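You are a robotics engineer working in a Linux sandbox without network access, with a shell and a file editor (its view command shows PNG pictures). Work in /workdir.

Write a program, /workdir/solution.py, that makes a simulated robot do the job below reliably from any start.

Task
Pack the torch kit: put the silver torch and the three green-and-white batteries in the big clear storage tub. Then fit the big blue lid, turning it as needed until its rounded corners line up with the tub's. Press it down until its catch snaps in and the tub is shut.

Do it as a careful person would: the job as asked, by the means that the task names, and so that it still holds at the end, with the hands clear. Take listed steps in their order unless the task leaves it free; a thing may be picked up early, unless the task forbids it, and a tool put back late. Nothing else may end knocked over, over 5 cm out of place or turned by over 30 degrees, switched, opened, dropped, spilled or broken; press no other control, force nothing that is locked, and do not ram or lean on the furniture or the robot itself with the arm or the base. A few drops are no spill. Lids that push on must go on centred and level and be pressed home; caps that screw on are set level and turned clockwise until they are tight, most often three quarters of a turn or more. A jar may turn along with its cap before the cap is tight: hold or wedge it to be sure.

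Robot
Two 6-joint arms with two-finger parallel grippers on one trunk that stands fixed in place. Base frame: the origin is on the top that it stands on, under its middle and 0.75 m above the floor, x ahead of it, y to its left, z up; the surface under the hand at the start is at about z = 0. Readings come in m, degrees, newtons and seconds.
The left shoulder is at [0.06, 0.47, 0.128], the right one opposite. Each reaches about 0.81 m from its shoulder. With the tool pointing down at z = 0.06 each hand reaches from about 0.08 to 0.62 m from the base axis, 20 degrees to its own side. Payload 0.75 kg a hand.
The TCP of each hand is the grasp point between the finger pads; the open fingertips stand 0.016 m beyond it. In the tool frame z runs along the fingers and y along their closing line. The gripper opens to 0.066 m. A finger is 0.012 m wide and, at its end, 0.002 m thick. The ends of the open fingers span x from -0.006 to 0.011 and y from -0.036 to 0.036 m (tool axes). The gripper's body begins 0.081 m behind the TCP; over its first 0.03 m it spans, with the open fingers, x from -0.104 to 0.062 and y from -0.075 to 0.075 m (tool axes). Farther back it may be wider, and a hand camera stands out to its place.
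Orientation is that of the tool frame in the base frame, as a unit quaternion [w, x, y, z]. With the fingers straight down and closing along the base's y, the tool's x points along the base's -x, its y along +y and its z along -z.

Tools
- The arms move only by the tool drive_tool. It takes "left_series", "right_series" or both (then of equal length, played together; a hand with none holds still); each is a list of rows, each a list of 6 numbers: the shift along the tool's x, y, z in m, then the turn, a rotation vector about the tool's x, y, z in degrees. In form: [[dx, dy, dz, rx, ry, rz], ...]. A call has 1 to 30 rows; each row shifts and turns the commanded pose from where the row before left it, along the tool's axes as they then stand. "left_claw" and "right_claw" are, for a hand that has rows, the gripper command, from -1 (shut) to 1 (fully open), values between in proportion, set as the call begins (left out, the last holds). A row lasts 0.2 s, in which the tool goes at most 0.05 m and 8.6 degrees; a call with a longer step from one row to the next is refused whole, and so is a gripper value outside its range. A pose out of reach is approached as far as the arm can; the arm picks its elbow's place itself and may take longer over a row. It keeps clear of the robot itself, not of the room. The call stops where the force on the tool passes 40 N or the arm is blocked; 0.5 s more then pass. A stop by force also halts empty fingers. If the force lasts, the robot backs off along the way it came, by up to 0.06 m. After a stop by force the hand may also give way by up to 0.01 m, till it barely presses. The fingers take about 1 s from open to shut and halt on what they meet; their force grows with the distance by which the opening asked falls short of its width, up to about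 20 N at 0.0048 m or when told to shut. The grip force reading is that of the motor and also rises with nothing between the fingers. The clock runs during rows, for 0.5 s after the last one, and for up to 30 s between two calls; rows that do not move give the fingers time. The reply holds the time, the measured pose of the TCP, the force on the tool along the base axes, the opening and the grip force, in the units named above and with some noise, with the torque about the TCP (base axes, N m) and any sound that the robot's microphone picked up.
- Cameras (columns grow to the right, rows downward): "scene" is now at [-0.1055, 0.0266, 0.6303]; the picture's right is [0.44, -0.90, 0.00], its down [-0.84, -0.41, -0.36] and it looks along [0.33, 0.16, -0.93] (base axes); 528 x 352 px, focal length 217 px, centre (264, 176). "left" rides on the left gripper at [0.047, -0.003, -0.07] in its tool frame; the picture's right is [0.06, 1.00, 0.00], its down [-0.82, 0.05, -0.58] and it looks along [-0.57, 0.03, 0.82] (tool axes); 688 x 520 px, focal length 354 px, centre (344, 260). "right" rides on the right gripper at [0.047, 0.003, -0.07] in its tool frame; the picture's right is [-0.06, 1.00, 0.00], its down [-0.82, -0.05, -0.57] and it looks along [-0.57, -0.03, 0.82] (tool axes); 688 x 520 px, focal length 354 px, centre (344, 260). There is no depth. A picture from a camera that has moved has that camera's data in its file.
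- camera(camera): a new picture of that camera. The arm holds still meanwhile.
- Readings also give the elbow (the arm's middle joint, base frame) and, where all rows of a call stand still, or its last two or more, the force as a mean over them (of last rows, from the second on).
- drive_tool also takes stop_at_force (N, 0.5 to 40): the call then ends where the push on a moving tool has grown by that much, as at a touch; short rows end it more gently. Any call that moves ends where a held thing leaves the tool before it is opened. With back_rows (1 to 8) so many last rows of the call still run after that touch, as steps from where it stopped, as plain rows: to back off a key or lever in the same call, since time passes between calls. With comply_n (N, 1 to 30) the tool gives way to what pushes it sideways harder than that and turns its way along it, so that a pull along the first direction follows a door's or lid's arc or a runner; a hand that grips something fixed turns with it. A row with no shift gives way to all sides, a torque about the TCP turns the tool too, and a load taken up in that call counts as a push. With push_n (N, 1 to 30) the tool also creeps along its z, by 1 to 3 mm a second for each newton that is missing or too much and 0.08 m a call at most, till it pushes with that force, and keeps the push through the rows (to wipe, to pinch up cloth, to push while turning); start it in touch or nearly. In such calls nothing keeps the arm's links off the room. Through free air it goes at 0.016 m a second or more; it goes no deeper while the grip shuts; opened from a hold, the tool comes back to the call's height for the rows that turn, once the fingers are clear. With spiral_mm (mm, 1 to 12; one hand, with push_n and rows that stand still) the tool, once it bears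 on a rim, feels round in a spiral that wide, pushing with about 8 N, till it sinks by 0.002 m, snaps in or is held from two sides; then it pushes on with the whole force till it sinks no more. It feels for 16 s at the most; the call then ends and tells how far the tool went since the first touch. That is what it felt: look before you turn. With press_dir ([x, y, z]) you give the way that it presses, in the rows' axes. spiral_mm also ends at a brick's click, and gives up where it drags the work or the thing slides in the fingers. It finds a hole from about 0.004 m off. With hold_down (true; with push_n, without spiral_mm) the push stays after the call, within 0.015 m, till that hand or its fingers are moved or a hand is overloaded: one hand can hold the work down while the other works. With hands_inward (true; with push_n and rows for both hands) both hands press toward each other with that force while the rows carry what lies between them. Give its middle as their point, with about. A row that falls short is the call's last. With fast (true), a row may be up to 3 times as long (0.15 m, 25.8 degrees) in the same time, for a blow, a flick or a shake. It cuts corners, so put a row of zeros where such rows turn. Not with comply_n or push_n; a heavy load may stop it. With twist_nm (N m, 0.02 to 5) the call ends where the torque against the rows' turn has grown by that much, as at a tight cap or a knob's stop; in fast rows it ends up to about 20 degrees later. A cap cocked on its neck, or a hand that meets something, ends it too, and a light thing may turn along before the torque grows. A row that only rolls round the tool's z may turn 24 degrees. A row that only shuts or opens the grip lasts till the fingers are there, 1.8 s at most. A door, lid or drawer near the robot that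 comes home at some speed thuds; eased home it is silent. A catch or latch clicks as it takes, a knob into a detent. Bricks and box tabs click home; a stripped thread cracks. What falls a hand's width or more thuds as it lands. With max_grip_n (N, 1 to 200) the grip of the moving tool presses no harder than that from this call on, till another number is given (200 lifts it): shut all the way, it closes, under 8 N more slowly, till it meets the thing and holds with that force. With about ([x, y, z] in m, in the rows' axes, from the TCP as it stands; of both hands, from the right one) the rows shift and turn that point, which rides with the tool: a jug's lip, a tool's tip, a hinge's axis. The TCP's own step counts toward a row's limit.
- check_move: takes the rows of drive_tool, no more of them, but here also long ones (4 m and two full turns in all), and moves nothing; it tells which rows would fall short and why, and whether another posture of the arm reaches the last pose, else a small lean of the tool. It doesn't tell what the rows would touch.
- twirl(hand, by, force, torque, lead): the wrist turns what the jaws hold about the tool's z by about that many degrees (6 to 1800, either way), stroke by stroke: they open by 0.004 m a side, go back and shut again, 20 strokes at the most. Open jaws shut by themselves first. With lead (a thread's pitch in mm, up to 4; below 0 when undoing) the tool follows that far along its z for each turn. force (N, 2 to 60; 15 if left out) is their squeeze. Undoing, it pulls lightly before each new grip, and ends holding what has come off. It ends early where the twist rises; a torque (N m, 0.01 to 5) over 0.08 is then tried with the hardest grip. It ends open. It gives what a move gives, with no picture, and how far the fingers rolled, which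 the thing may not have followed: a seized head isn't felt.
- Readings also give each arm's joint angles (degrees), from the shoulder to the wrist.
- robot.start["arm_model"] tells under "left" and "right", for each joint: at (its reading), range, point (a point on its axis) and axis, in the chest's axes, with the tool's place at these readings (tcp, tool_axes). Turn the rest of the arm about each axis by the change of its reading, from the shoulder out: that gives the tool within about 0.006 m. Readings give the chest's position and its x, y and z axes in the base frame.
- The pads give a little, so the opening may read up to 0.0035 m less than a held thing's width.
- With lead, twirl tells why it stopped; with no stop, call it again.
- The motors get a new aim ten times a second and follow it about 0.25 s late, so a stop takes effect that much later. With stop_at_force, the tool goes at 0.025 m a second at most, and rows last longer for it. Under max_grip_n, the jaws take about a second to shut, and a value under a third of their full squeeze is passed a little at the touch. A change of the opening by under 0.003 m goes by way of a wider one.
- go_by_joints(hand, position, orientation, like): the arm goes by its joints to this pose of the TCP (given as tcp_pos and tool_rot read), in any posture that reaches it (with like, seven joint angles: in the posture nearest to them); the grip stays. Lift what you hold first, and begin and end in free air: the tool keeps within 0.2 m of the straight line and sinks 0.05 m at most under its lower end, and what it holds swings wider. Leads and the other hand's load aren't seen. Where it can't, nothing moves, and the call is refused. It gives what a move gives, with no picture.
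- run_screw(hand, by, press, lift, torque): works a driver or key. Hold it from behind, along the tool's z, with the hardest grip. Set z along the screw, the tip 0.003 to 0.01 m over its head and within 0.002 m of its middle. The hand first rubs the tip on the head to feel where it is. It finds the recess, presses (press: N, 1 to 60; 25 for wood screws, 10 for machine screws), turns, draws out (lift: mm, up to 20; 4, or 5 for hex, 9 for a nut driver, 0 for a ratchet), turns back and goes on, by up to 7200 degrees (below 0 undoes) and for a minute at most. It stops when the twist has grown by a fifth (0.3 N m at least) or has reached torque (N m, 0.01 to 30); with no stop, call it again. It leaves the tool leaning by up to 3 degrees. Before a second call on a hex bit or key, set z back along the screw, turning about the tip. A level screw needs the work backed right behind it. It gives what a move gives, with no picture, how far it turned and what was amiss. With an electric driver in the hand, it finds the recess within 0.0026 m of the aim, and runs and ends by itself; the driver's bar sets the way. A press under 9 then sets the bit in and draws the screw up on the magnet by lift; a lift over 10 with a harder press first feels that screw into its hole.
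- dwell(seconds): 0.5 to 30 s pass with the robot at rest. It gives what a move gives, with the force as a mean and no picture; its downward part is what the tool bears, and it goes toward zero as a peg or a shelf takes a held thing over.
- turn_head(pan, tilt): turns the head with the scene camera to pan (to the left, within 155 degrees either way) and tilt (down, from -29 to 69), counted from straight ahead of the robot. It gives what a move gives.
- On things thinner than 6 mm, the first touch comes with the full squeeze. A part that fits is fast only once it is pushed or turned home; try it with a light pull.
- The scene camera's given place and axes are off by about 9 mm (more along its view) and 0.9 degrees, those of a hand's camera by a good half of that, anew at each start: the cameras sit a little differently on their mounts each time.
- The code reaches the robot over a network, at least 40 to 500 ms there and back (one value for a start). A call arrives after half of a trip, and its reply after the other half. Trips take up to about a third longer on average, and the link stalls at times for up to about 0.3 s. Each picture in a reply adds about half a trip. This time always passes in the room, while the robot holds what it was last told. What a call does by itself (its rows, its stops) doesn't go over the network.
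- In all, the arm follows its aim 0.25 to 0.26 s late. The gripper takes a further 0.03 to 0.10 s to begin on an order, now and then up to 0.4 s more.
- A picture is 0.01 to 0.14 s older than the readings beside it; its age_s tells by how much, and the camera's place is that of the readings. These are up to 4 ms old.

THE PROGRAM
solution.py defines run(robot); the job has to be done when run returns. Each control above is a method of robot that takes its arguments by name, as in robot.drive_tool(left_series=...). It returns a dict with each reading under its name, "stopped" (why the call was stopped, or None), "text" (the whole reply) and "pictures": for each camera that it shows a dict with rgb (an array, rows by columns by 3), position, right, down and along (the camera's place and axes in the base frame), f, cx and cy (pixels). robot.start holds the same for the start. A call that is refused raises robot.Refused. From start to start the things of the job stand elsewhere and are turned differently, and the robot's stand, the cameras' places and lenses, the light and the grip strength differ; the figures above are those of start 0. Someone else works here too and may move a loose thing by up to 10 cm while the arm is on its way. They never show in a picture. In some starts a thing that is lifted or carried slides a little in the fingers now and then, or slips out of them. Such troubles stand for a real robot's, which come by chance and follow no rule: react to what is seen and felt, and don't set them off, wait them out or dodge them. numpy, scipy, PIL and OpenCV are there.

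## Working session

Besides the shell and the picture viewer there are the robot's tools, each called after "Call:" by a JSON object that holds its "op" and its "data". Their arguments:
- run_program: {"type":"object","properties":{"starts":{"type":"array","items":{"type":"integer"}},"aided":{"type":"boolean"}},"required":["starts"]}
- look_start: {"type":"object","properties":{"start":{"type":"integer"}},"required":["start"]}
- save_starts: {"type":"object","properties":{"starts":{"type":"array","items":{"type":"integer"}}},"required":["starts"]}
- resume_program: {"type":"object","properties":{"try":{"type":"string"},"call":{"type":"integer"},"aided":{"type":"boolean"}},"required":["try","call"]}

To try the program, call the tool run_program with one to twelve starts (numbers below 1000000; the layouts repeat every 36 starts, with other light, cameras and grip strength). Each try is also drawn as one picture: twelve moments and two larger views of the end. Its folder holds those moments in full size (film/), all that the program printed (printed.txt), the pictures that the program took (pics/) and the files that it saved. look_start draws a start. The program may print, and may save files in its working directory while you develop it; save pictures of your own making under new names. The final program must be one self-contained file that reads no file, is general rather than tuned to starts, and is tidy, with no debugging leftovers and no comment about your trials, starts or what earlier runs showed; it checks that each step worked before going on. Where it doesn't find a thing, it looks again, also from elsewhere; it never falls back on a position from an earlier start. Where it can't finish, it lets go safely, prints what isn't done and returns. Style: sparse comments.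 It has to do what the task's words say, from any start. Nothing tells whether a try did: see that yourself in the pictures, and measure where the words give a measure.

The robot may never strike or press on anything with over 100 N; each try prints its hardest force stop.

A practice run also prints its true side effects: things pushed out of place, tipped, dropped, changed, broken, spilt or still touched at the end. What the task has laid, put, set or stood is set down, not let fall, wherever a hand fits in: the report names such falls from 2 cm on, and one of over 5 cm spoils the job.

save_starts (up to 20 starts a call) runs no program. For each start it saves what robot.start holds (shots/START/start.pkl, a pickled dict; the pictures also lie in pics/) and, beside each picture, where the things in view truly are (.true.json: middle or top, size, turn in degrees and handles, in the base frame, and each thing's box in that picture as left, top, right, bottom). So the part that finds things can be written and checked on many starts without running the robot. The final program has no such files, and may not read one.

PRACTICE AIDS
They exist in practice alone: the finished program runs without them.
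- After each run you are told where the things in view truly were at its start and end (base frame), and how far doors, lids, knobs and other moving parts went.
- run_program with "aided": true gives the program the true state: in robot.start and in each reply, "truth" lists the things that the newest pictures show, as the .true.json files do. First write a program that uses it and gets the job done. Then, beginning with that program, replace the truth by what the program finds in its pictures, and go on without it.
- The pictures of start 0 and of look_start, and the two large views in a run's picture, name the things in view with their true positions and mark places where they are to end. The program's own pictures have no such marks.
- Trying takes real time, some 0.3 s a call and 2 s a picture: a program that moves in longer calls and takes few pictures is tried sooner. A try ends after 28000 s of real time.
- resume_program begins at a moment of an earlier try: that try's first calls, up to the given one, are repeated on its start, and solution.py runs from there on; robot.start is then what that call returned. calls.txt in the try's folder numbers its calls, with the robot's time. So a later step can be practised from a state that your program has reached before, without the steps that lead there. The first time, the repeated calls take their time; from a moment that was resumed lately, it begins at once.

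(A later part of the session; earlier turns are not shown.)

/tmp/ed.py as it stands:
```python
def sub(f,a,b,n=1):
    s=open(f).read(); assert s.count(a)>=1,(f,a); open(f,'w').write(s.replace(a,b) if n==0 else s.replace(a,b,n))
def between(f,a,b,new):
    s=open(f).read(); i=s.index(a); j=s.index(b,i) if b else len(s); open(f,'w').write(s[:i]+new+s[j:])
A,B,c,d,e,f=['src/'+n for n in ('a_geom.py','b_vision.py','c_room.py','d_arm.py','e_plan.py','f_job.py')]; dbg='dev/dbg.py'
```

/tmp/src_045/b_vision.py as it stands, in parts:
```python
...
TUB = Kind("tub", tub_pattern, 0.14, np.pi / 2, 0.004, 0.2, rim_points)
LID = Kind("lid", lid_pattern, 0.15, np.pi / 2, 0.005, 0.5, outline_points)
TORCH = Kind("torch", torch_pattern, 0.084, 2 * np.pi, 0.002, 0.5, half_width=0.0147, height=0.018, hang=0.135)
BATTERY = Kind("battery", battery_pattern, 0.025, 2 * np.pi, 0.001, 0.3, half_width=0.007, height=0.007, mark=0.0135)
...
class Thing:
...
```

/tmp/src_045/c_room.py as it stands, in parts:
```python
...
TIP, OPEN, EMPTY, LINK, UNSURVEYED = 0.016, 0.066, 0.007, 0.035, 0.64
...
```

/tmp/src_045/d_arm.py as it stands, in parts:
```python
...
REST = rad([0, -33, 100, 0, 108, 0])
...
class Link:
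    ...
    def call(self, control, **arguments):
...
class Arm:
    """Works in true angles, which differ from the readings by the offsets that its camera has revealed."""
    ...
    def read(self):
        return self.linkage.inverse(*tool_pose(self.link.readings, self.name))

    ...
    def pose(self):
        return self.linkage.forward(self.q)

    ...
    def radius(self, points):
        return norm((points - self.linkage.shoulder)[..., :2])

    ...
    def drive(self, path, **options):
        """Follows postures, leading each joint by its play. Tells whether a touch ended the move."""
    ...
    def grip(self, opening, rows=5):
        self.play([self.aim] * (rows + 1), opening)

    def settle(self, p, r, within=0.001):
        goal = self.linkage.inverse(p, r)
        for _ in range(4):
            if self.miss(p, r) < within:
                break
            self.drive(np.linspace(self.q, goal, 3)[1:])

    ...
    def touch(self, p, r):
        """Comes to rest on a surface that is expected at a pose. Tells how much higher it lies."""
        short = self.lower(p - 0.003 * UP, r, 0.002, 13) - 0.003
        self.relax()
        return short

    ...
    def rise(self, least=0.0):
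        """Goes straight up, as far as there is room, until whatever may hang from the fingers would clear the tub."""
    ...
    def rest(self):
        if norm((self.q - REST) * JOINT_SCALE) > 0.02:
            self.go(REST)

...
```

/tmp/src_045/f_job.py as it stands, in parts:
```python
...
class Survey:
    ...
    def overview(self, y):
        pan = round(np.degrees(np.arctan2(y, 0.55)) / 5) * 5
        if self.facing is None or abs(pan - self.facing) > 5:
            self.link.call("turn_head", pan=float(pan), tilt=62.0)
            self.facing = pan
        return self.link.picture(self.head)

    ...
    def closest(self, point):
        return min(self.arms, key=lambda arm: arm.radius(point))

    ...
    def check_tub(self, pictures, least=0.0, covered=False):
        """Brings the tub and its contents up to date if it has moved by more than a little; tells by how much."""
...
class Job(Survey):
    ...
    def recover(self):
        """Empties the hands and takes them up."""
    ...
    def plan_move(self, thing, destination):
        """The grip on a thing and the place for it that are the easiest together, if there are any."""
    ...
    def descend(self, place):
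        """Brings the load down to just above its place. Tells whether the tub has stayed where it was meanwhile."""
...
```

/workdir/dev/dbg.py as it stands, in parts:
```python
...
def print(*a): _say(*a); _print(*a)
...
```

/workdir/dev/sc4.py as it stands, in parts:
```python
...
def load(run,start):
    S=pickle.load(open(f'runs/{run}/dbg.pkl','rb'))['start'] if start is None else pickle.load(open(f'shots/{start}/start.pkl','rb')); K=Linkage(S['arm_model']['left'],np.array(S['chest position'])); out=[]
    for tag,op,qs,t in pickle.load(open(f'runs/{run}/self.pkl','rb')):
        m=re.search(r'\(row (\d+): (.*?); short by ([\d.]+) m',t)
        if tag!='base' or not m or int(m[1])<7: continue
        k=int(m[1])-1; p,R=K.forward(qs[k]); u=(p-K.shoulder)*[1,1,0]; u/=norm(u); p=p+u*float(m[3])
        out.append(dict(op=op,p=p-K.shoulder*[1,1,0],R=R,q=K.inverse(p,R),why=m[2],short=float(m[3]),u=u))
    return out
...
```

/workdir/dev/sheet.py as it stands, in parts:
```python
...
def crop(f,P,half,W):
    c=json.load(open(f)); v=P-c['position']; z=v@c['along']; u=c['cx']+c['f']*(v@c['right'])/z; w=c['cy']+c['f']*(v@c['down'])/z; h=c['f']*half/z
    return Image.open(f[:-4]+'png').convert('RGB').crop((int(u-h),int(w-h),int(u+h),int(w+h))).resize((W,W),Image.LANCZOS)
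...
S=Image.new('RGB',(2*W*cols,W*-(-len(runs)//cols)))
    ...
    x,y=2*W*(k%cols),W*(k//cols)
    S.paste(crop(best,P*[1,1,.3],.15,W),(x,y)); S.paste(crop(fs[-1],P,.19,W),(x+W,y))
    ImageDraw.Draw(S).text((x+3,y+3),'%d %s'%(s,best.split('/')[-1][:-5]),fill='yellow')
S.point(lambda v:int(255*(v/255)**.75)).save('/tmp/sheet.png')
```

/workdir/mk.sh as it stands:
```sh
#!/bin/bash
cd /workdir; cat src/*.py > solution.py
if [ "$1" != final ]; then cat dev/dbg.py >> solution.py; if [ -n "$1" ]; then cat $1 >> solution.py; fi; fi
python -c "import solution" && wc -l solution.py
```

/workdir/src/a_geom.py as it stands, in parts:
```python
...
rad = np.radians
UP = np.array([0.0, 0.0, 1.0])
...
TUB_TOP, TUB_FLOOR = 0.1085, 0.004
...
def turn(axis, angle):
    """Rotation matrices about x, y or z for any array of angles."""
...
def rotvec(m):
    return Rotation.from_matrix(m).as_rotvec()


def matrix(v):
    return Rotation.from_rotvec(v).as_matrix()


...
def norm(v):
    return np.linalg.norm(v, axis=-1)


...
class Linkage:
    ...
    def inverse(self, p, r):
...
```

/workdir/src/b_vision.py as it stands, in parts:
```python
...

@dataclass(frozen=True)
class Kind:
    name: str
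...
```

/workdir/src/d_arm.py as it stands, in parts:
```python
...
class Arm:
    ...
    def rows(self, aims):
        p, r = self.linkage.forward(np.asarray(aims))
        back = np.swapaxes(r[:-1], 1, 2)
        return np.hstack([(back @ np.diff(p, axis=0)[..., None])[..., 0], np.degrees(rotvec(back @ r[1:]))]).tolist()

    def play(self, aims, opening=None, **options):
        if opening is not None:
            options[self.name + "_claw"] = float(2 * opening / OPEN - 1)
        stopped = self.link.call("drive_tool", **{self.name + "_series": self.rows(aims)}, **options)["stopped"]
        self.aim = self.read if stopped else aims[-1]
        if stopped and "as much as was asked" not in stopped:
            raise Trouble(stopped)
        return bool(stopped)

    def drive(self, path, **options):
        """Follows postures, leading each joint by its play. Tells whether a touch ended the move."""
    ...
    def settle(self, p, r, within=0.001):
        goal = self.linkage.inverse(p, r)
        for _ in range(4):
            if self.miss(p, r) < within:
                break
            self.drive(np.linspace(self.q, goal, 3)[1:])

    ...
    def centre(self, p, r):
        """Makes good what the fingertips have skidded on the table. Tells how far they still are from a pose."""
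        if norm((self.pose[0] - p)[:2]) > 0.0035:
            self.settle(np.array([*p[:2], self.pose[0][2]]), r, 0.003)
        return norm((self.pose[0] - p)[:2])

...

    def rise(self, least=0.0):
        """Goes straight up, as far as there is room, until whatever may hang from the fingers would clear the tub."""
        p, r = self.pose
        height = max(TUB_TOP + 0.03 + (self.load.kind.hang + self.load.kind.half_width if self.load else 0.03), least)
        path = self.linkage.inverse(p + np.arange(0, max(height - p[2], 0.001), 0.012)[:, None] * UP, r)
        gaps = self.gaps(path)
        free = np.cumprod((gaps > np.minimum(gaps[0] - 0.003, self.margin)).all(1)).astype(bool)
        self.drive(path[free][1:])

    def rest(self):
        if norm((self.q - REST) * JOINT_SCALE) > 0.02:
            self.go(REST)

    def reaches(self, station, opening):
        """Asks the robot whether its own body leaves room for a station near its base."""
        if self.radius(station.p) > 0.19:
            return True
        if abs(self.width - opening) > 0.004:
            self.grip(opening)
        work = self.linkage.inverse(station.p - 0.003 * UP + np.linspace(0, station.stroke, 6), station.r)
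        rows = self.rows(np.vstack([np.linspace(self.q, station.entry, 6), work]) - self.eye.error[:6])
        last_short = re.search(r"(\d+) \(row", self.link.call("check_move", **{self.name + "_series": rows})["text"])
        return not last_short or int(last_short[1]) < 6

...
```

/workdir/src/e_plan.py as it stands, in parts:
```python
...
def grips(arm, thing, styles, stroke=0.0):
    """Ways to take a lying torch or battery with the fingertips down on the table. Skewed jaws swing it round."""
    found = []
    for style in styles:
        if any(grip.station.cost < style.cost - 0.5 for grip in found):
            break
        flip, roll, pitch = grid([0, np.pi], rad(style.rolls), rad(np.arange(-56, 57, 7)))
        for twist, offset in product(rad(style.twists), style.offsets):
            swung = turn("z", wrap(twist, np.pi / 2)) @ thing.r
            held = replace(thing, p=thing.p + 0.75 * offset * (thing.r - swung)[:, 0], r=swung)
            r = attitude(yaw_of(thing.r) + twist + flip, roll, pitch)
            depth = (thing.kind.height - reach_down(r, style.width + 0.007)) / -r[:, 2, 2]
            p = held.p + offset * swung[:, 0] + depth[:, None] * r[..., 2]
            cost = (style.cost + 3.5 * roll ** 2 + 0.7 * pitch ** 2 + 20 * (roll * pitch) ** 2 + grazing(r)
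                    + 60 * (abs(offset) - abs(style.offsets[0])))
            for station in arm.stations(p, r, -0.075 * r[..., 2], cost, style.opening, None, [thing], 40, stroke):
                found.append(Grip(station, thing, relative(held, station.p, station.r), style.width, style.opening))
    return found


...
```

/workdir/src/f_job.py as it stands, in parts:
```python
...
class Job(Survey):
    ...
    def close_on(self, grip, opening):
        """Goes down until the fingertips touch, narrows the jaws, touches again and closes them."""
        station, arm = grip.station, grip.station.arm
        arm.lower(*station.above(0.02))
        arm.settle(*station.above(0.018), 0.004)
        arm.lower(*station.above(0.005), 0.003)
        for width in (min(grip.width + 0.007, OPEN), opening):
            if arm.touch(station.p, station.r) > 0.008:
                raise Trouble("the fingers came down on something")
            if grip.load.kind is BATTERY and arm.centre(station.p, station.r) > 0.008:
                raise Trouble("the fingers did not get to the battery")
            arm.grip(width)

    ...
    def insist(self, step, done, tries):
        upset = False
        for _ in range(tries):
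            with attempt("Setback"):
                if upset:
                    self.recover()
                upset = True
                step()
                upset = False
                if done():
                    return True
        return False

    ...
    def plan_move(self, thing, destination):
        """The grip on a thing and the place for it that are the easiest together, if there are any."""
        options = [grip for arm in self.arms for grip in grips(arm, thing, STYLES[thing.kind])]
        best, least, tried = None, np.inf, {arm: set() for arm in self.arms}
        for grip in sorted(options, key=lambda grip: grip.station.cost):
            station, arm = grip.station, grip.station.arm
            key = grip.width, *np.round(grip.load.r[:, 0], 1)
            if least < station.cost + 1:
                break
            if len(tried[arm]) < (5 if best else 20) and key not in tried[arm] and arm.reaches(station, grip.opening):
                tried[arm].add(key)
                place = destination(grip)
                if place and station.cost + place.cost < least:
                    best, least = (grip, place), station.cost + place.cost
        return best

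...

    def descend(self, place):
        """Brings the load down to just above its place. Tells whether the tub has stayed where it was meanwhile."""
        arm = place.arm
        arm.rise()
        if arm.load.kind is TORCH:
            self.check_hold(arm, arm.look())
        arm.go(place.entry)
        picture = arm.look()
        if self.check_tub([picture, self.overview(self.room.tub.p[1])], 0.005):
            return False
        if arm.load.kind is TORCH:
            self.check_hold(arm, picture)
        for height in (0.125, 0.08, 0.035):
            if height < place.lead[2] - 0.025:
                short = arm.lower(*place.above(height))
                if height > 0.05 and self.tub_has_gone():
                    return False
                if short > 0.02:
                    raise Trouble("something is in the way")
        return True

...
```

```bash
cd /workdir && grep -n "^def " src/a_geom.py | head -40 && sed -n '/^def line/,/^$/p' src/a_geom.py && python - <<'EOF'
exec(open('/tmp/ed.py').read())
sub(d,'''        return np.hstack([(back @ np.diff(p, axis=0)[..., None])[..., 0], np.degrees(rotvec(back @ r[1:]))]).tolist()

    def play(self, aims, opening=None, **options):
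        if opening is not None:
            options[self.name + "_claw"] = float(2 * opening / OPEN - 1)
        stopped = self.link.call("drive_tool", **{self.name + "_series": self.rows(aims)}, **options)["stopped"]
''','''        return np.hstack([(back @ np.diff(p, axis=0)[..., None])[..., 0], np.degrees(rotvec(back @ r[1:]))])

    def send(self, control, rows, **options):
        return self.link.call(control, **{self.name + "_series": rows.tolist()}, **options)

    def play(self, aims, opening=None, **options):
        if opening is not None:
            options[self.name + "_claw"] = float(2 * opening / OPEN - 1)
        rows, stopped = np.vstack([shortened(row) for row in self.rows(aims)]), None
        for first in range(0, len(rows), 30):
            stopped = stopped or self.send("drive_tool", rows[first:first + 30], **options)["stopped"]
''')
sub(d,'''self.link.call("check_move", **{self.name + "_series": rows})["text"]''','''self.send("check_move", rows)["text"]''')
sub(d,'''@dataclass
class Station:''','''def shortened(row):
    """Equal rows that add up to the given one and that the robot accepts."""
    count = int(max(norm(row[:3]) / 0.049, norm(row[3:]) / 8.4)) + 1
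    shift, twist = row[:3] / count, row[3:] / count
    return [[*(shift @ rotation(i * rad(twist))), *twist] for i in range(count)]


@dataclass
class Station:''')
between(d,'    def rise(self','    def rest(self','''    def rise(self, least=0.0):
        """Goes up, straight or along the fingers, until whatever may hang from them would clear the tub."""
        p, r = self.pose
        height = max(TUB_TOP + 0.03 + (self.load.kind.hang + self.load.kind.half_width if self.load else 0.03), least)
        lifts, ways = np.arange(0, max(height - p[2], 0.001), 0.012)[:, None], []
        for direction in [UP] + [UP - r[:, 2] * [1, 1, 0]] * (not self.load):
            path = self.linkage.inverse(p + lifts * direction, r)
            gaps = self.gaps(path)
            ways.append(path[np.cumprod((gaps > np.minimum(gaps[0] - 0.003, self.margin)).all(1)).astype(bool)])
        self.drive(max(ways, key=lambda way: min(len(way), 6))[1:])

''')
sub(e,'''                    + 60 * (abs(offset) - abs(style.offsets[0])))''','''                    + 60 * (abs(offset) - abs(style.offsets[0])) + 30 * np.maximum(arm.radius(p) - 0.55, 0))''')
sub(f,'''            if arm.touch(station.p, station.r) > 0.008:''','''            if arm.touch(station.p, station.r) > max(0.008, 0.7 * grip.load.kind.height):''')
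sub(d,'''self.settle(np.array([*p[:2], self.pose[0][2]]), r, 0.003)''','''self.settle(np.array([*p[:2], self.pose[0][2] + 0.001]), r, 0.003)''')
sub(f,'''                if upset:
                    self.recover()''','''                if upset:
                    upset = any(arm.load for arm in self.arms)
                    self.recover()''')
sub(f,'''    def descend(self, place):''','''    def descend(self, place, tolerance):''')
sub(f,'''        if self.check_tub([picture, self.overview(self.room.tub.p[1])], 0.005):
            return False''','''        if self.check_tub([picture, self.overview(self.room.tub.p[1])], 0.005) > tolerance:
            return False''')
sub(f,'''        for _ in range(4):
            if self.descend(place):''','''        for tolerance in (0.005, 0.007, 0.01, 0.012):
            if self.descend(place, tolerance):''')
EOF
grep -n "Rotation\|def rotation\|def rotvec" src/a_geom.py
```

```text
31:def turn(axis, angle):
44:def attitude(yaw, roll=0.0, pitch=0.0):
49:def rotvec(m):
53:def matrix(v):
57:def wrap(angle, period=2 * np.pi):
61:def norm(v):
65:def heading(angle):
69:def grid(*values):
73:def to_segment(points, a, b):
79:def ramp(value, low, high):
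83:def girth(x, y):
88:def ring(half, z, count=120):
93:def yaw_of(r):
97:def squared(r, like):
102:def line(p0, r0, p1, r1, shares):
def line(p0, r0, p1, r1, shares):
    """Poses along the straight way between two poses."""
    shares = np.asarray(shares, float)[:, None]
    return p0 + shares * (p1 - p0), r0 @ matrix(shares * rotvec(r0.T @ r1))

15:from scipy.spatial.transform import Rotation
32:    """Rotation matrices about x, y or z for any array of angles."""
49:def rotvec(m):
50:    return Rotation.from_matrix(m).as_rotvec()
54:    return Rotation.from_rotvec(v).as_matrix()
```

```bash
cd /workdir && python - <<'EOF'
exec(open('/tmp/ed.py').read())
sub(d,'rotation(i * rad(twist))','matrix(i * rad(twist))')
sub(f,'''        best, least, tried = None, np.inf, {arm: set() for arm in self.arms}
''','''        for grip in options:
            grip.station.cost += (grip.station.arm is not self.closest(thing.p)) * max(self.tries[thing] - 2, 0)
        best, least, tried = None, np.inf, {arm: set() for arm in self.arms}
''')
sub('dev/sheet.py','''    S.paste(crop(best,P*[1,1,.3],.15,W),(x,y)); S.paste(crop(fs[-1],P,.19,W),(x+W,y))
''','''    try: S.paste(crop(best,P*[1,1,.3],.15,W),(x,y)); S.paste(crop(fs[-1],P,.19,W),(x+W,y))
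    except Exception as e: print(r,e)
''')
EOF
./mk.sh; cat > /tmp/q.py <<'EOF'
import sys,pickle,types; sys.path.insert(0,'.')
exec(''.join(open('src/'+n).read() for n in ('a_geom.py','b_vision.py','c_room.py','d_arm.py','e_plan.py','f_job.py')))
np.set_printoptions(precision=3,suppress=True,linewidth=200)
row=np.array([0.05,0.03,-0.06,10,-14,5.]); p=np.zeros(3); r=np.eye(3)
for x in np.array(shortened(row)): p=p+r@x[:3]; r=r@matrix(rad(x[3:]))
print(len(shortened(row)),p,np.degrees(rotvec(r)))
C=pickle.load(open('runs/048_start147/ckpt.pkl','rb')); c=[c for c in C['ckpt'] if c['tag']=='pack'][1]
job=Job(types.SimpleNamespace(start=C['start']))
mk=lambda d:d and Thing({k.name:k for k in (TUB,LID,TORCH,BATTERY)}[d[0]],*d[1:])
R=job.room; R.tub,R.lid,R.clutter,R.wall=mk(c['tub']),mk(c['lid']),c['clutter'],c['wall']
Arm.q=property(lambda s:REST)
for xy,yaw in (((.239,.113),95),((.192,.172),96),((.2,.14),96),((.2,.14),10),((.28,.1),50)):
    t=Thing(TORCH,np.array([*xy,.018]),turn('z',rad(yaw))); R.things=[mk(x) for x in c['things'] if x[0]=='battery']+[t]
    pl=job.plan_move(t,job.destination); print(xy,yaw,pl and (pl[0].station.arm.name,round(pl[0].station.cost,1),round(pl[1].cost,1),pl[1].p,job.arms[1].radius(pl[0].station.p)))
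EOF
python /tmp/q.py; python dev/sheet.py 047
```

```text
2185 solution.py
3 [ 0.05  0.03 -0.06] [ 10. -14.   5.]
(0.239, 0.113) 95 ('left', np.float64(0.3), np.float64(3.7), array([0.124, 0.01 , 0.018]), np.float64(0.5957203430796029))
(0.192, 0.172) 96 ('left', np.float64(0.3), np.float64(4.0), array([0.109, 0.019, 0.018]), np.float64(0.6409664147950758))
(0.2, 0.14) 96 ('right', np.float64(2.6), np.float64(1.2), array([ 0.293, -0.135,  0.023]), np.float64(0.6110898605131866))
(0.2, 0.14) 10 ('left', np.float64(0.3), np.float64(3.8), array([0.116, 0.002, 0.018]), np.float64(0.6200871586483885))
(0.28, 0.1) 50 ('left', np.float64(0.3), np.float64(3.9), array([0.124, 0.01 , 0.018]), np.float64(0.59653486140413))
runs/047_start147 Coordinate 'right' is less than 'left'
```

View /tmp/sheet.png

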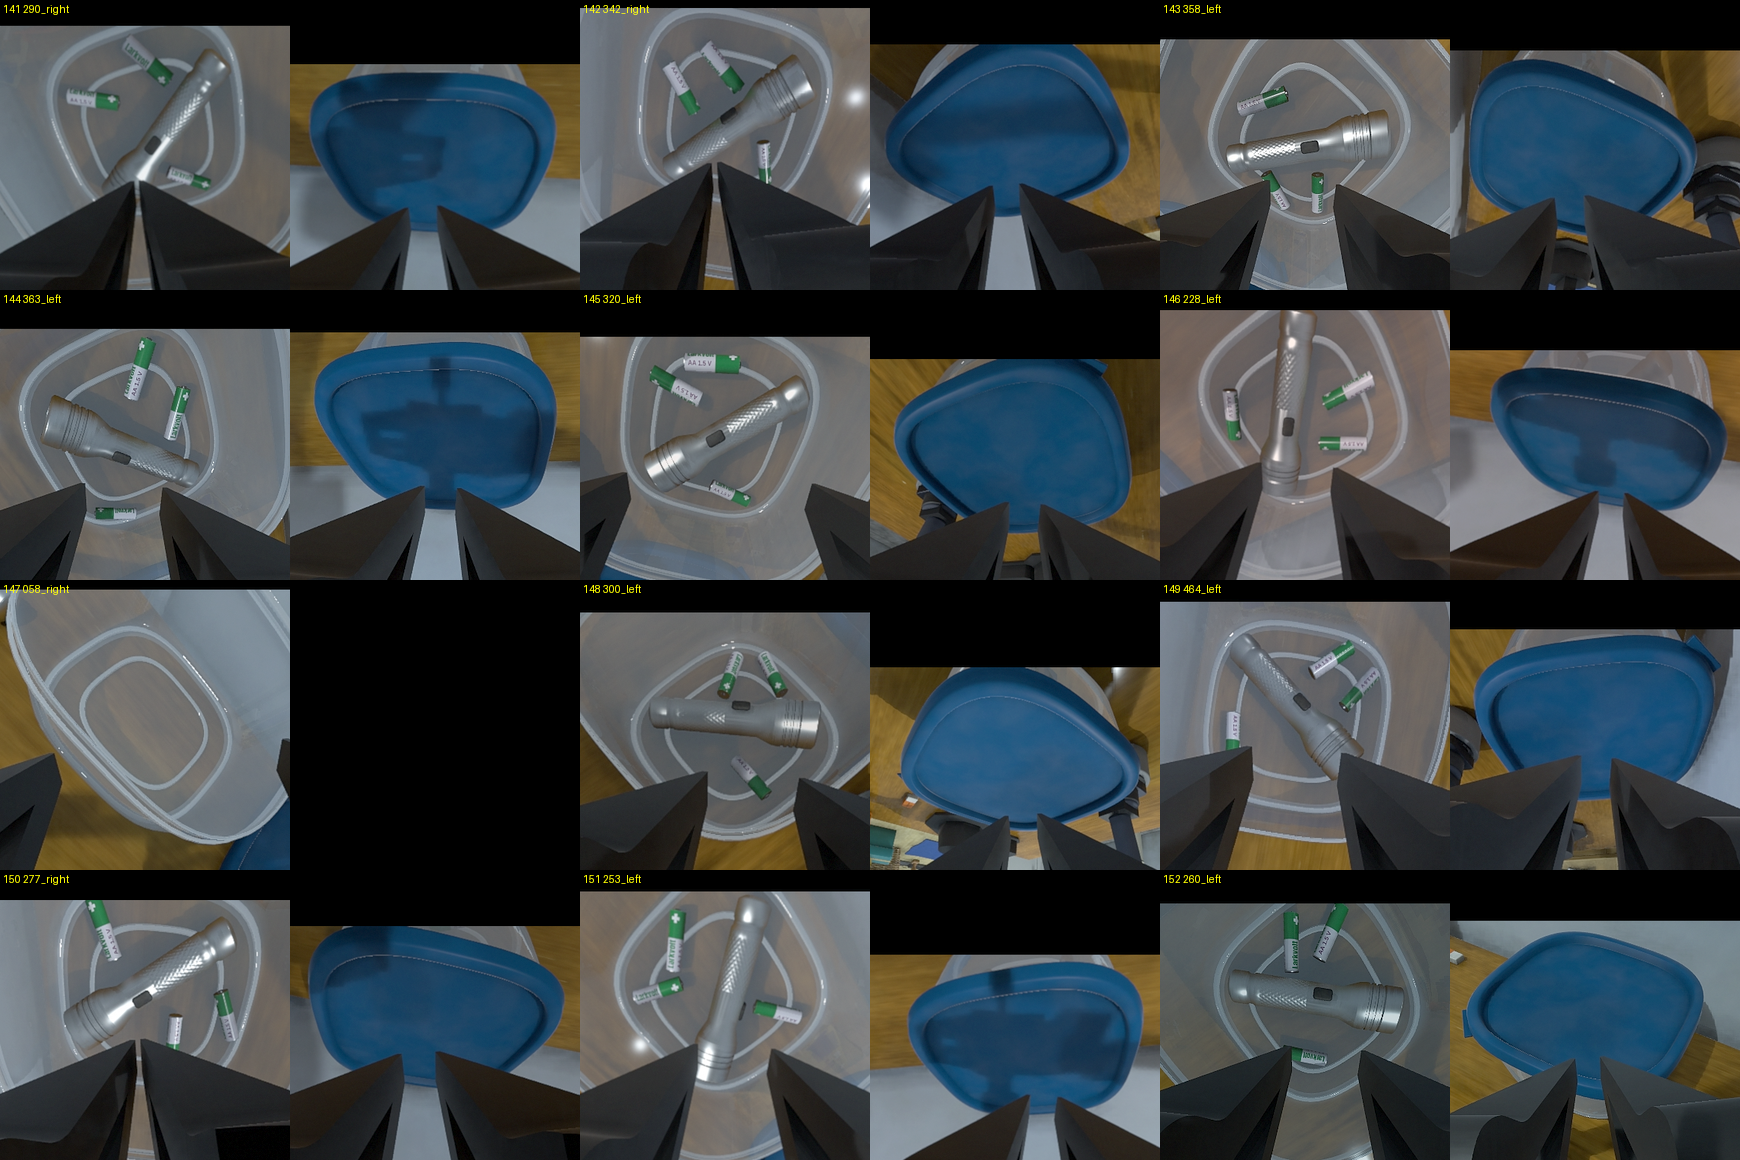

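```bash
cd /workdir && python - <<'EOF'
exec(open('/tmp/ed.py').read())
sub(e,'30 * np.maximum(arm.radius(p) - 0.55, 0)','20 * np.maximum(arm.radius(p) - 0.55, 0)')
EOF
./mk.sh
```

```text
2185 solution.py
```

Call:
{"op": "run_program", "data": {"starts": [147,153,154,155,156,157,158,159,160,161,162,163], "aided": true}}

```text
start 147: the program ran to its end; ended at 785 s after 434 calls; force stops 0; side effects: none; picture: runs/050_start147/film.png
truly, at the start (base frame, m): torch middle [0.239, 0.113, 0.022], turned 95.0 degrees; clear storage tub middle [0.29, -0.117, 0.054], turned -90.0 degrees; battery middle [0.168, 0.061, 0.007], turned -150.0 degrees; battery middle [0.295, 0.214, 0.007], turned -78.0 degrees; battery middle [0.252, 0.302, 0.007], turned 87.0 degrees; eraser middle [0.34, 0.263, 0.006], turned -90.0 degrees; blue tub lid middle [0.29, -0.407, 0.007], turned -90.0 degrees
truly, at the end (base frame, m): torch middle [0.293, -0.134, 0.026], turned 53.0 degrees; clear storage tub middle [0.293, -0.118, 0.054], turned -91.0 degrees; battery middle [0.269, -0.09, 0.011], turned 97.0 degrees; battery middle [0.345, -0.165, 0.011], turned 135.0 degrees; battery middle [0.322, -0.184, 0.011], turned -51.0 degrees; surface spray bottle trigger middle [0.294, 0.57, 0.18], turned to -0.0 degrees (shut 0.0, open 20.0); surface spray bottle middle [0.325, 0.57, 0.112], turned 0.0 degrees; battery middle [0.344, -0.588, 0.011], turned -90.0 degrees; pink battery box lid middle [0.37, -0.61, 0.028], turned to -0.0 degrees (shut 0.0, open 110.0); pink battery box middle [0.37, -0.61, 0.011], turned -90.0 degrees; battery middle [0.396, -0.598, 0.011], turned -89.0 degrees; battery middle [0.369, -0.635, 0.011], turned -93.0 degrees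; eraser middle [0.34, 0.263, 0.006], turned -90.0 degrees; gift box middle [0.26, 0.77, 0.039], turned -84.0 degrees; blue tub lid middle [0.293, -0.118, 0.107], turned -90.0 degrees
truly, parts that move: pink battery box lid turns from 0 (shut) to 110 (open) degrees: -0 at the start, -0 to -0 on the way, -0 at the end; surface spray bottle trigger turns from 0 (shut) to 20 (open) degrees: -0 at the start, -0 to -0 on the way, -0 at the end; catch slides from 0 (shut) to 2 (open) mm: -0 at the start, -0 to -0 on the way, -0 at the end
Setback: stopped in row 9 (right hand): the held thing left the tool; the commanded pose is now the measured one
The tub is shut.

start 153: the program ran to its end; ended at 500 s after 269 calls; force stops 0; side effects: none; picture: runs/050_start153/film.png
truly, at the start (base frame, m): torch middle [0.202, 0.192, 0.022], turned -10.0 degrees; clear storage tub middle [0.207, 0.008, 0.054], turned 176.0 degrees; battery middle [0.051, 0.336, 0.007], turned -51.0 degrees; battery middle [0.29, 0.338, 0.007], turned -108.0 degrees; battery middle [0.172, 0.355, 0.007], turned -168.0 degrees; surface spray bottle trigger middle [0.294, 0.57, 0.18], turned to -0.0 degrees (shut 0.0, open 20.0); surface spray bottle middle [0.325, 0.57, 0.112], turned 0.0 degrees; eraser middle [0.238, 0.4, 0.006], turned -90.0 degrees; pink battery box lid middle [0.37, -0.609, 0.028], turned to -0.0 degrees (shut 0.0, open 110.0); battery middle [0.345, -0.588, 0.011], turned -90.0 degrees; battery middle [0.396, -0.598, 0.011], turned -89.0 degrees; pink battery box middle [0.37, -0.609, 0.011], turned -90.0 degrees; battery middle [0.369, -0.635, 0.011], turned -93.0 degrees; blue tub lid middle [0.188, -0.27, 0.007], turned -90.0 degrees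; gift box lid middle [0.26, 0.77, 0.087], turned -84.0 degrees
truly, at the end (base frame, m): clear storage tub middle [0.211, 0.013, 0.054], turned 177.0 degrees; battery middle [0.175, 0.068, 0.011], turned -58.0 degrees; surface spray bottle trigger middle [0.294, 0.57, 0.18], turned to -0.0 degrees (shut 0.0, open 20.0); surface spray bottle middle [0.325, 0.57, 0.112], turned 0.0 degrees; eraser middle [0.238, 0.4, 0.006], turned -90.0 degrees; battery middle [0.345, -0.588, 0.011], turned -90.0 degrees; pink battery box lid middle [0.37, -0.609, 0.028], turned to -0.0 degrees (shut 0.0, open 110.0); pink battery box middle [0.37, -0.609, 0.011], turned -90.0 degrees; battery middle [0.396, -0.598, 0.011], turned -89.0 degrees; battery middle [0.369, -0.635, 0.011], turned -93.0 degrees; gift box middle [0.26, 0.77, 0.039], turned -84.0 degrees
truly, parts that move: surface spray bottle trigger turns from 0 (shut) to 20 (open) degrees: -0 at the start, -0 to -0 on the way, -0 at the end; pink battery box lid turns from 0 (shut) to 110 (open) degrees: -0 at the start, -0 to -0 on the way, -0 at the end
The tub is shut.

start 154: the program ran to its end; ended at 695 s after 336 calls; force stops 0; side effects: none; picture: runs/050_start154/film.png
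truly, at the start (base frame, m): torch middle [0.246, 0.054, 0.022], turned 171.0 degrees; clear storage tub middle [0.29, -0.116, 0.054], turned -90.0 degrees; battery middle [0.293, 0.26, 0.007], turned -135.0 degrees; battery middle [0.216, 0.132, 0.007], turned -160.0 degrees; battery middle [0.38, 0.178, 0.007], turned 47.0 degrees; eraser middle [0.34, 0.264, 0.006], turned -90.0 degrees; blue tub lid middle [0.29, -0.406, 0.007], turned -90.0 degrees
truly, at the end (base frame, m): torch middle [0.294, -0.129, 0.025], turned 52.0 degrees; clear storage tub middle [0.289, -0.108, 0.054], turned -91.0 degrees; battery middle [0.333, -0.166, 0.011], turned -51.0 degrees; battery middle [0.236, -0.065, 0.011], turned 179.0 degrees; surface spray bottle middle [0.325, 0.57, 0.112], turned 0.0 degrees; battery middle [0.344, -0.588, 0.011], turned -90.0 degrees; pink battery box lid middle [0.37, -0.61, 0.028], turned to -0.0 degrees (shut 0.0, open 110.0); pink battery box middle [0.37, -0.61, 0.011], turned -90.0 degrees; battery middle [0.396, -0.598, 0.011], turned -89.0 degrees; battery middle [0.369, -0.635, 0.011], turned -93.0 degrees; eraser middle [0.34, 0.264, 0.006], turned -90.0 degrees; blue tub lid middle [0.289, -0.108, 0.107], turned -91.0 degrees
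truly, parts that move: pink battery box lid turns from 0 (shut) to 110 (open) degrees: -0 at the start, -0 to -0 on the way, -0 at the end; surface spray bottle trigger turns from 0 (shut) to 20 (open) degrees: -0 at the start, -0 to -0 on the way, -0 at the end; catch slides from 0 (shut) to 2 (open) mm: -0 at the start, -0 to -0 on the way, -0 at the end
The tub is shut.

start 155: the program ran to its end; ended at 757 s after 387 calls; force stops 0; side effects: none; picture: runs/050_start155/film.png
truly, at the start (base frame, m): torch middle [0.19, 0.288, 0.022], turned -15.0 degrees; clear storage tub middle [0.223, 0.107, 0.054], turned 180.0 degrees; battery middle [0.14, 0.388, 0.007], turned 37.0 degrees; battery middle [0.341, 0.261, 0.007], turned -6.0 degrees; battery middle [0.264, 0.434, 0.007], turned -53.0 degrees; blue tub lid middle [0.29, -0.232, 0.007], turned -90.0 degrees; eraser middle [0.34, 0.438, 0.006], turned -90.0 degrees
truly, at the end (base frame, m): torch middle [0.23, 0.107, 0.026], turned -135.0 degrees; clear storage tub middle [0.227, 0.097, 0.054], turned -179.0 degrees; battery middle [0.178, 0.137, 0.011], turned -16.0 degrees; surface spray bottle trigger middle [0.294, 0.57, 0.18], turned to -0.0 degrees (shut 0.0, open 20.0); surface spray bottle middle [0.325, 0.57, 0.112], turned 0.0 degrees; eraser middle [0.34, 0.438, 0.006], turned -90.0 degrees; battery middle [0.344, -0.588, 0.011], turned -90.0 degrees; pink battery box lid middle [0.37, -0.61, 0.028], turned to -0.0 degrees (shut 0.0, open 110.0); pink battery box middle [0.37, -0.61, 0.011], turned -90.0 degrees; battery middle [0.396, -0.598, 0.011], turned -89.0 degrees; gift box lid middle [0.26, 0.77, 0.087], turned -84.0 degrees; battery middle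 [0.369, -0.635, 0.011], turned -93.0 degrees; gift box middle [0.26, 0.77, 0.039], turned -84.0 degrees; blue tub lid middle [0.227, 0.098, 0.107], turned -89.0 degrees
truly, parts that move: surface spray bottle trigger turns from 0 (shut) to 20 (open) degrees: -0 at the start, -0 to -0 on the way, -0 at the end; pink battery box lid turns from 0 (shut) to 110 (open) degrees: -0 at the start, -0 to -0 on the way, -0 at the end
The tub is shut.

start 156: the program ran to its end; ended at 629 s after 292 calls; force stops 0; side effects: none; picture: runs/050_start156/film.png
truly, at the start (base frame, m): torch middle [0.143, 0.242, 0.022], turned -12.0 degrees; clear storage tub middle [0.229, 0.05, 0.054], turned 3.0 degrees; battery middle [0.069, 0.345, 0.007], turned -12.0 degrees; battery middle [0.139, 0.343, 0.007], turned -99.0 degrees; battery middle [0.232, 0.36, 0.007], turned 6.0 degrees; surface spray bottle trigger middle [0.239, 0.513, 0.18], turned to -0.0 degrees (shut 0.0, open 20.0); pink battery box lid middle [0.32, -0.659, 0.028], turned to -0.0 degrees (shut 0.0, open 110.0); battery middle [0.295, -0.638, 0.011], turned -90.0 degrees; battery middle [0.319, -0.685, 0.011], turned -93.0 degrees; pink battery box middle [0.32, -0.659, 0.011], turned -90.0 degrees; surface spray bottle middle [0.27, 0.517, 0.112], turned 7.0 degrees; battery middle [0.346, -0.648, 0.011], turned -89.0 degrees; eraser middle [0.29, 0.449, 0.006], turned -90.0 degrees
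truly, at the end (base frame, m): torch middle [0.226, 0.052, 0.026], turned -35.0 degrees; clear storage tub middle [0.234, 0.056, 0.054], turned 2.0 degrees; battery middle [0.177, 0.01, 0.011], turned -11.0 degrees; surface spray bottle trigger middle [0.239, 0.513, 0.18], turned to -0.0 degrees (shut 0.0, open 20.0); surface spray bottle middle [0.27, 0.517, 0.112], turned 7.0 degrees; eraser middle [0.29, 0.449, 0.006], turned -90.0 degrees; gift box lid middle [0.21, 0.72, 0.087], turned -84.0 degrees; battery middle [0.295, -0.638, 0.011], turned -90.0 degrees; pink battery box lid middle [0.32, -0.659, 0.028], turned to -0.0 degrees (shut 0.0, open 110.0); pink battery box middle [0.32, -0.659, 0.011], turned -90.0 degrees; battery middle [0.346, -0.648, 0.011], turned -89.0 degrees; gift box middle [0.21, 0.72, 0.039], turned -84.0 degrees; battery middle [0.319, -0.685, 0.011], turned -93.0 degrees
truly, parts that move: surface spray bottle trigger turns from 0 (shut) to 20 (open) degrees: -0 at the start, -0 to -0 on the way, -0 at the end; pink battery box lid turns from 0 (shut) to 110 (open) degrees: -0 at the start, -0 to -0 on the way, -0 at the end
The tub is shut.

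start 157: the program ran to its end; ended at 994 s after 448 calls; force stops 0; side effects: none; picture: runs/050_start157/film.png
truly, at the start (base frame, m): torch middle [0.173, 0.197, 0.022], turned 13.0 degrees; clear storage tub middle [0.185, 0.02, 0.054], turned -90.0 degrees; battery middle [0.041, 0.272, 0.007], turned 18.0 degrees; battery middle [0.153, 0.427, 0.007], turned 67.0 degrees; battery middle [0.282, 0.308, 0.007], turned -100.0 degrees; surface spray bottle trigger middle [0.294, 0.57, 0.18], turned to -0.0 degrees (shut 0.0, open 20.0); surface spray bottle middle [0.325, 0.57, 0.112], turned 0.0 degrees; blue tub lid middle [0.185, -0.27, 0.007], turned -90.0 degrees; eraser middle [0.235, 0.4, 0.006], turned -90.0 degrees; gift box lid middle [0.26, 0.77, 0.087], turned -84.0 degrees; gift box middle [0.26, 0.77, 0.039], turned -84.0 degrees
truly, at the end (base frame, m): torch middle [0.17, 0.003, 0.026], turned 64.0 degrees; clear storage tub middle [0.189, 0.018, 0.054], turned -86.0 degrees; battery middle [0.137, 0.046, 0.011], turned -91.0 degrees; surface spray bottle trigger middle [0.294, 0.57, 0.18], turned to -0.0 degrees (shut 0.0, open 20.0); surface spray bottle middle [0.325, 0.57, 0.112], turned 0.0 degrees; eraser middle [0.235, 0.4, 0.006], turned -90.0 degrees; battery middle [0.344, -0.588, 0.011], turned -90.0 degrees; pink battery box lid middle [0.37, -0.61, 0.028], turned to -0.0 degrees (shut 0.0, open 110.0); pink battery box middle [0.37, -0.61, 0.011], turned -90.0 degrees; gift box lid middle [0.26, 0.77, 0.087], turned -84.0 degrees; battery middle [0.396, -0.598, 0.011], turned -89.0 degrees; battery middle [0.369, -0.635, 0.011], turned -93.0 degrees; gift box middle [0.26, 0.77, 0.039], turned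 -84.0 degrees
truly, parts that move: surface spray bottle trigger turns from 0 (shut) to 20 (open) degrees: -0 at the start, -0 to -0 on the way, -0 at the end; pink battery box lid turns from 0 (shut) to 110 (open) degrees: -0 at the start, -0 to -0 on the way, -0 at the end
Setback: the torch is not under the hand
Setback: the tub has been moved
Setback: the right arm fell short
The tub is shut.

start 158: the program ran to its end; ended at 652 s after 290 calls; force stops 0; side effects: none; picture: runs/050_start158/film.png
truly, at the start (base frame, m): torch middle [0.255, 0.118, 0.022], turned 6.0 degrees; clear storage tub middle [0.29, -0.057, 0.054], turned -90.0 degrees; battery middle [0.122, 0.157, 0.007], turned -40.0 degrees; battery middle [0.182, 0.262, 0.007], turned 118.0 degrees; battery middle [0.216, 0.337, 0.007], turned 59.0 degrees; eraser middle [0.34, 0.323, 0.006], turned -90.0 degrees; blue tub lid middle [0.29, -0.347, 0.007], turned -90.0 degrees
truly, at the end (base frame, m): torch middle [0.305, -0.057, 0.026], turned -121.0 degrees; clear storage tub middle [0.289, -0.051, 0.054], turned -90.0 degrees; battery middle [0.278, -0.015, 0.011], turned 106.0 degrees; surface spray bottle middle [0.325, 0.62, 0.112], turned 0.0 degrees; battery middle [0.345, -0.538, 0.011], turned -90.0 degrees; pink battery box lid middle [0.37, -0.559, 0.028], turned to -0.0 degrees (shut 0.0, open 110.0); pink battery box middle [0.37, -0.559, 0.011], turned -90.0 degrees; battery middle [0.369, -0.585, 0.011], turned -93.0 degrees; eraser middle [0.34, 0.323, 0.006], turned -90.0 degrees; battery middle [0.396, -0.548, 0.011], turned -89.0 degrees
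truly, parts that move: surface spray bottle trigger turns from 0 (shut) to 20 (open) degrees: -0 at the start, -0 to -0 on the way, -0 at the end; pink battery box lid turns from 0 (shut) to 110 (open) degrees: -0 at the start, -0 to -0 on the way, -0 at the end; catch slides from 0 (shut) to 2 (open) mm: -0 at the start, -0 to -0 on the way, -0 at the end
The tub is shut.

start 159: the program ran to its end; ended at 602 s after 289 calls; force stops 0; side effects: none; picture: runs/050_start159/film.png
truly, at the start (base frame, m): torch middle [0.305, 0.153, 0.022], turned 170.0 degrees; clear storage tub middle [0.256, -0.03, 0.054], turned -90.0 degrees; battery middle [0.18, 0.214, 0.007], turned -66.0 degrees; battery middle [0.35, 0.277, 0.007], turned 110.0 degrees; battery middle [0.127, 0.258, 0.007], turned -127.0 degrees; eraser middle [0.306, 0.35, 0.006], turned -90.0 degrees; surface spray bottle trigger middle [0.294, 0.52, 0.18], turned to -0.0 degrees (shut 0.0, open 20.0); blue tub lid middle [0.256, -0.32, 0.007], turned -90.0 degrees; battery middle [0.345, -0.638, 0.011], turned -90.0 degrees; pink battery box lid middle [0.37, -0.659, 0.028], turned to -0.0 degrees (shut 0.0, open 110.0); battery middle [0.396, -0.648, 0.011], turned -89.0 degrees; pink battery box middle [0.37, -0.659, 0.011], turned -90.0 degrees; battery middle [0.369, -0.685, 0.011], turned -93.0 degrees; surface spray bottle middle [0.325, 0.52, 0.112], turned 0.0 degrees
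truly, at the end (base frame, m): torch middle [0.262, -0.016, 0.023], turned -128.0 degrees; clear storage tub middle [0.253, -0.014, 0.054], turned -88.0 degrees; battery middle [0.198, 0.011, 0.011], turned -12.0 degrees; surface spray bottle trigger middle [0.294, 0.52, 0.18], turned to -0.0 degrees (shut 0.0, open 20.0); surface spray bottle middle [0.325, 0.52, 0.112], turned 0.0 degrees; eraser middle [0.306, 0.35, 0.006], turned -90.0 degrees; gift box lid middle [0.26, 0.72, 0.087], turned -84.0 degrees; battery middle [0.345, -0.638, 0.011], turned -90.0 degrees; pink battery box lid middle [0.37, -0.659, 0.028], turned to -0.0 degrees (shut 0.0, open 110.0); gift box middle [0.26, 0.72, 0.039], turned -84.0 degrees; pink battery box middle [0.37, -0.659, 0.011], turned -90.0 degrees; battery middle [0.396, -0.648, 0.011], turned -89.0 degrees; battery middle [0.369, -0.685, 0.011], turned -93.0 degrees
truly, parts that move: surface spray bottle trigger turns from 0 (shut) to 20 (open) degrees: -0 at the start, -0 to -0 on the way, -0 at the end; pink battery box lid turns from 0 (shut) to 110 (open) degrees: -0 at the start, -0 to -0 on the way, -0 at the end
Setback: the torch is not under the hand
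The tub is shut.

start 160: the program ran to its end; ended at 652 s after 302 calls; force stops 0; side effects: none; picture: runs/050_start160/film.png
truly, at the start (base frame, m): torch middle [0.28, 0.137, 0.022], turned -90.0 degrees; clear storage tub middle [0.29, -0.063, 0.054], turned -90.0 degrees; battery middle [0.162, 0.295, 0.007], turned 122.0 degrees; battery middle [0.379, 0.18, 0.007], turned -62.0 degrees; battery middle [0.281, 0.347, 0.007], turned 114.0 degrees; eraser middle [0.34, 0.317, 0.006], turned -90.0 degrees; surface spray bottle trigger middle [0.294, 0.52, 0.18], turned to -0.0 degrees (shut 0.0, open 20.0); surface spray bottle middle [0.325, 0.52, 0.112], turned 0.0 degrees; blue tub lid middle [0.29, -0.353, 0.007], turned -90.0 degrees
truly, at the end (base frame, m): torch middle [0.308, -0.077, 0.026], turned 56.0 degrees; clear storage tub middle [0.291, -0.059, 0.054], turned -92.0 degrees; battery middle [0.341, -0.119, 0.011], turned 113.0 degrees; battery middle [0.263, -0.044, 0.011], turned 135.0 degrees; surface spray bottle trigger middle [0.294, 0.52, 0.18], turned to -0.0 degrees (shut 0.0, open 20.0); surface spray bottle middle [0.325, 0.52, 0.112], turned 0.0 degrees; gift box lid middle [0.26, 0.72, 0.087], turned -84.0 degrees; eraser middle [0.34, 0.317, 0.006], turned -90.0 degrees; battery middle [0.344, -0.638, 0.011], turned -90.0 degrees; gift box middle [0.26, 0.72, 0.039], turned -84.0 degrees; pink battery box lid middle [0.37, -0.66, 0.028], turned to -0.0 degrees (shut 0.0, open 110.0); pink battery box middle [0.37, -0.66, 0.011], turned -90.0 degrees; battery middle [0.396, -0.648, 0.011], turned -89.0 degrees; battery middle [0.369, -0.685, 0.011], turned -93.0 degrees
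truly, parts that move: surface spray bottle trigger turns from 0 (shut) to 20 (open) degrees: -0 at the start, -0 to -0 on the way, -0 at the end; pink battery box lid turns from 0 (shut) to 110 (open) degrees: -0 at the start, -0 to -0 on the way, -0 at the end
Setback: the torch is not under the hand
The tub is shut.

start 161: the program ran to its end; ended at 527 s after 260 calls; force stops 0; side effects: none; picture: runs/050_start161/film.png
truly, at the start (base frame, m): torch middle [0.307, 0.222, 0.022], turned -7.0 degrees; clear storage tub middle [0.208, 0.03, 0.054], turned 81.0 degrees; battery middle [0.186, 0.279, 0.007], turned 40.0 degrees; battery middle [0.366, 0.315, 0.007], turned -91.0 degrees; battery middle [0.239, 0.478, 0.007], turned 97.0 degrees; surface spray bottle trigger middle [0.294, 0.52, 0.18], turned to -0.0 degrees (shut 0.0, open 20.0); surface spray bottle middle [0.325, 0.52, 0.112], turned 0.0 degrees; eraser middle [0.34, 0.406, 0.006], turned -90.0 degrees; battery middle [0.345, -0.638, 0.011], turned -90.0 degrees; pink battery box lid middle [0.37, -0.659, 0.028], turned to -0.0 degrees (shut 0.0, open 110.0); battery middle [0.396, -0.648, 0.011], turned -89.0 degrees; pink battery box middle [0.37, -0.659, 0.011], turned -90.0 degrees; blue tub lid middle [0.29, -0.264, 0.007], turned -90.0 degrees; battery middle [0.369, -0.685, 0.011], turned -93.0 degrees; gift box lid middle [0.26, 0.72, 0.087], turned -84.0 degrees
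truly, at the end (base frame, m): torch middle [0.198, 0.019, 0.026], turned 122.0 degrees; clear storage tub middle [0.206, 0.031, 0.054], turned 81.0 degrees; battery middle [0.158, -0.021, 0.011], turned 175.0 degrees; surface spray bottle trigger middle [0.294, 0.52, 0.18], turned to -0.0 degrees (shut 0.0, open 20.0); surface spray bottle middle [0.325, 0.52, 0.112], turned 0.0 degrees; gift box lid middle [0.26, 0.72, 0.087], turned -84.0 degrees; eraser middle [0.34, 0.406, 0.006], turned -90.0 degrees; battery middle [0.345, -0.638, 0.011], turned -90.0 degrees; pink battery box lid middle [0.37, -0.659, 0.028], turned to -0.0 degrees (shut 0.0, open 110.0); gift box middle [0.26, 0.72, 0.039], turned -84.0 degrees; pink battery box middle [0.37, -0.659, 0.011], turned -90.0 degrees; battery middle [0.396, -0.648, 0.011], turned -89.0 degrees; battery middle [0.369, -0.685, 0.011], turned -93.0 degrees
truly, parts that move: surface spray bottle trigger turns from 0 (shut) to 20 (open) degrees: -0 at the start, -0 to -0 on the way, -0 at the end; pink battery box lid turns from 0 (shut) to 110 (open) degrees: -0 at the start, -0 to -0 on the way, -0 at the end
The tub is shut.

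start 162: the program ran to its end; ended at 516 s after 280 calls; force stops 0; side effects: none; picture: runs/050_start162/film.png
truly, at the start (base frame, m): torch middle [0.249, 0.258, 0.022], turned 2.0 degrees; clear storage tub middle [0.29, 0.099, 0.054], turned -90.0 degrees; battery middle [0.127, 0.279, 0.007], turned 59.0 degrees; battery middle [0.221, 0.326, 0.007], turned 126.0 degrees; battery middle [0.16, 0.411, 0.007], turned 169.0 degrees; blue tub lid middle [0.29, -0.191, 0.007], turned -90.0 degrees; surface spray bottle trigger middle [0.294, 0.57, 0.18], turned to -0.0 degrees (shut 0.0, open 20.0); eraser middle [0.34, 0.479, 0.006], turned -90.0 degrees; surface spray bottle middle [0.325, 0.57, 0.112], turned 0.0 degrees
truly, at the end (base frame, m): clear storage tub middle [0.286, 0.091, 0.054], turned -88.0 degrees; surface spray bottle trigger middle [0.294, 0.57, 0.18], turned to -0.0 degrees (shut 0.0, open 20.0); surface spray bottle middle [0.325, 0.57, 0.112], turned 0.0 degrees; eraser middle [0.34, 0.479, 0.006], turned -90.0 degrees; battery middle [0.344, -0.588, 0.011], turned -90.0 degrees; pink battery box lid middle [0.37, -0.61, 0.028], turned to -0.0 degrees (shut 0.0, open 110.0); pink battery box middle [0.37, -0.61, 0.011], turned -90.0 degrees; gift box lid middle [0.26, 0.77, 0.087], turned -84.0 degrees; battery middle [0.396, -0.598, 0.011], turned -89.0 degrees; battery middle [0.369, -0.635, 0.011], turned -93.0 degrees; gift box middle [0.26, 0.77, 0.039], turned -84.0 degrees; blue tub lid middle [0.286, 0.091, 0.107], turned -87.0 degrees
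truly, parts that move: surface spray bottle trigger turns from 0 (shut) to 20 (open) degrees: -0 at the start, -0 to -0 on the way, -0 at the end; pink battery box lid turns from 0 (shut) to 110 (open) degrees: -0 at the start, -0 to -0 on the way, -0 at the end
The tub is shut.

start 163: the program ran to its end; ended at 535 s after 304 calls; force stops 0; side effects: none; picture: runs/050_start163/film.png
truly, at the start (base frame, m): torch middle [0.206, 0.094, 0.022], turned -173.0 degrees; clear storage tub middle [0.229, -0.083, 0.054], turned -178.0 degrees; battery middle [0.296, 0.255, 0.007], turned -82.0 degrees; battery middle [0.374, 0.204, 0.007], turned -56.0 degrees; battery middle [0.133, 0.203, 0.007], turned 23.0 degrees; eraser middle [0.34, 0.299, 0.006], turned -90.0 degrees; blue tub lid middle [0.29, -0.371, 0.007], turned -90.0 degrees
truly, at the end (base frame, m): torch middle [0.214, -0.084, 0.025], turned 36.0 degrees; clear storage tub middle [0.227, -0.072, 0.054], turned -178.0 degrees; battery middle [0.263, -0.149, 0.011], turned -149.0 degrees; battery middle [0.176, -0.049, 0.011], turned 126.0 degrees; surface spray bottle middle [0.325, 0.57, 0.112], turned 0.0 degrees; battery middle [0.344, -0.588, 0.011], turned -90.0 degrees; pink battery box lid middle [0.37, -0.61, 0.028], turned to -0.0 degrees (shut 0.0, open 110.0); pink battery box middle [0.37, -0.61, 0.011], turned -90.0 degrees; eraser middle [0.34, 0.299, 0.006], turned -90.0 degrees; battery middle [0.396, -0.598, 0.011], turned -89.0 degrees; battery middle [0.369, -0.635, 0.011], turned -93.0 degrees; blue tub lid middle [0.228, -0.072, 0.107], turned -85.0 degrees
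truly, parts that move: surface spray bottle trigger turns from 0 (shut) to 20 (open) degrees: -0 at the start, -0 to -0 on the way, -0 at the end; pink battery box lid turns from 0 (shut) to 110 (open) degrees: -0 at the start, -0 to -0 on the way, -0 at the end
The tub is shut.
```

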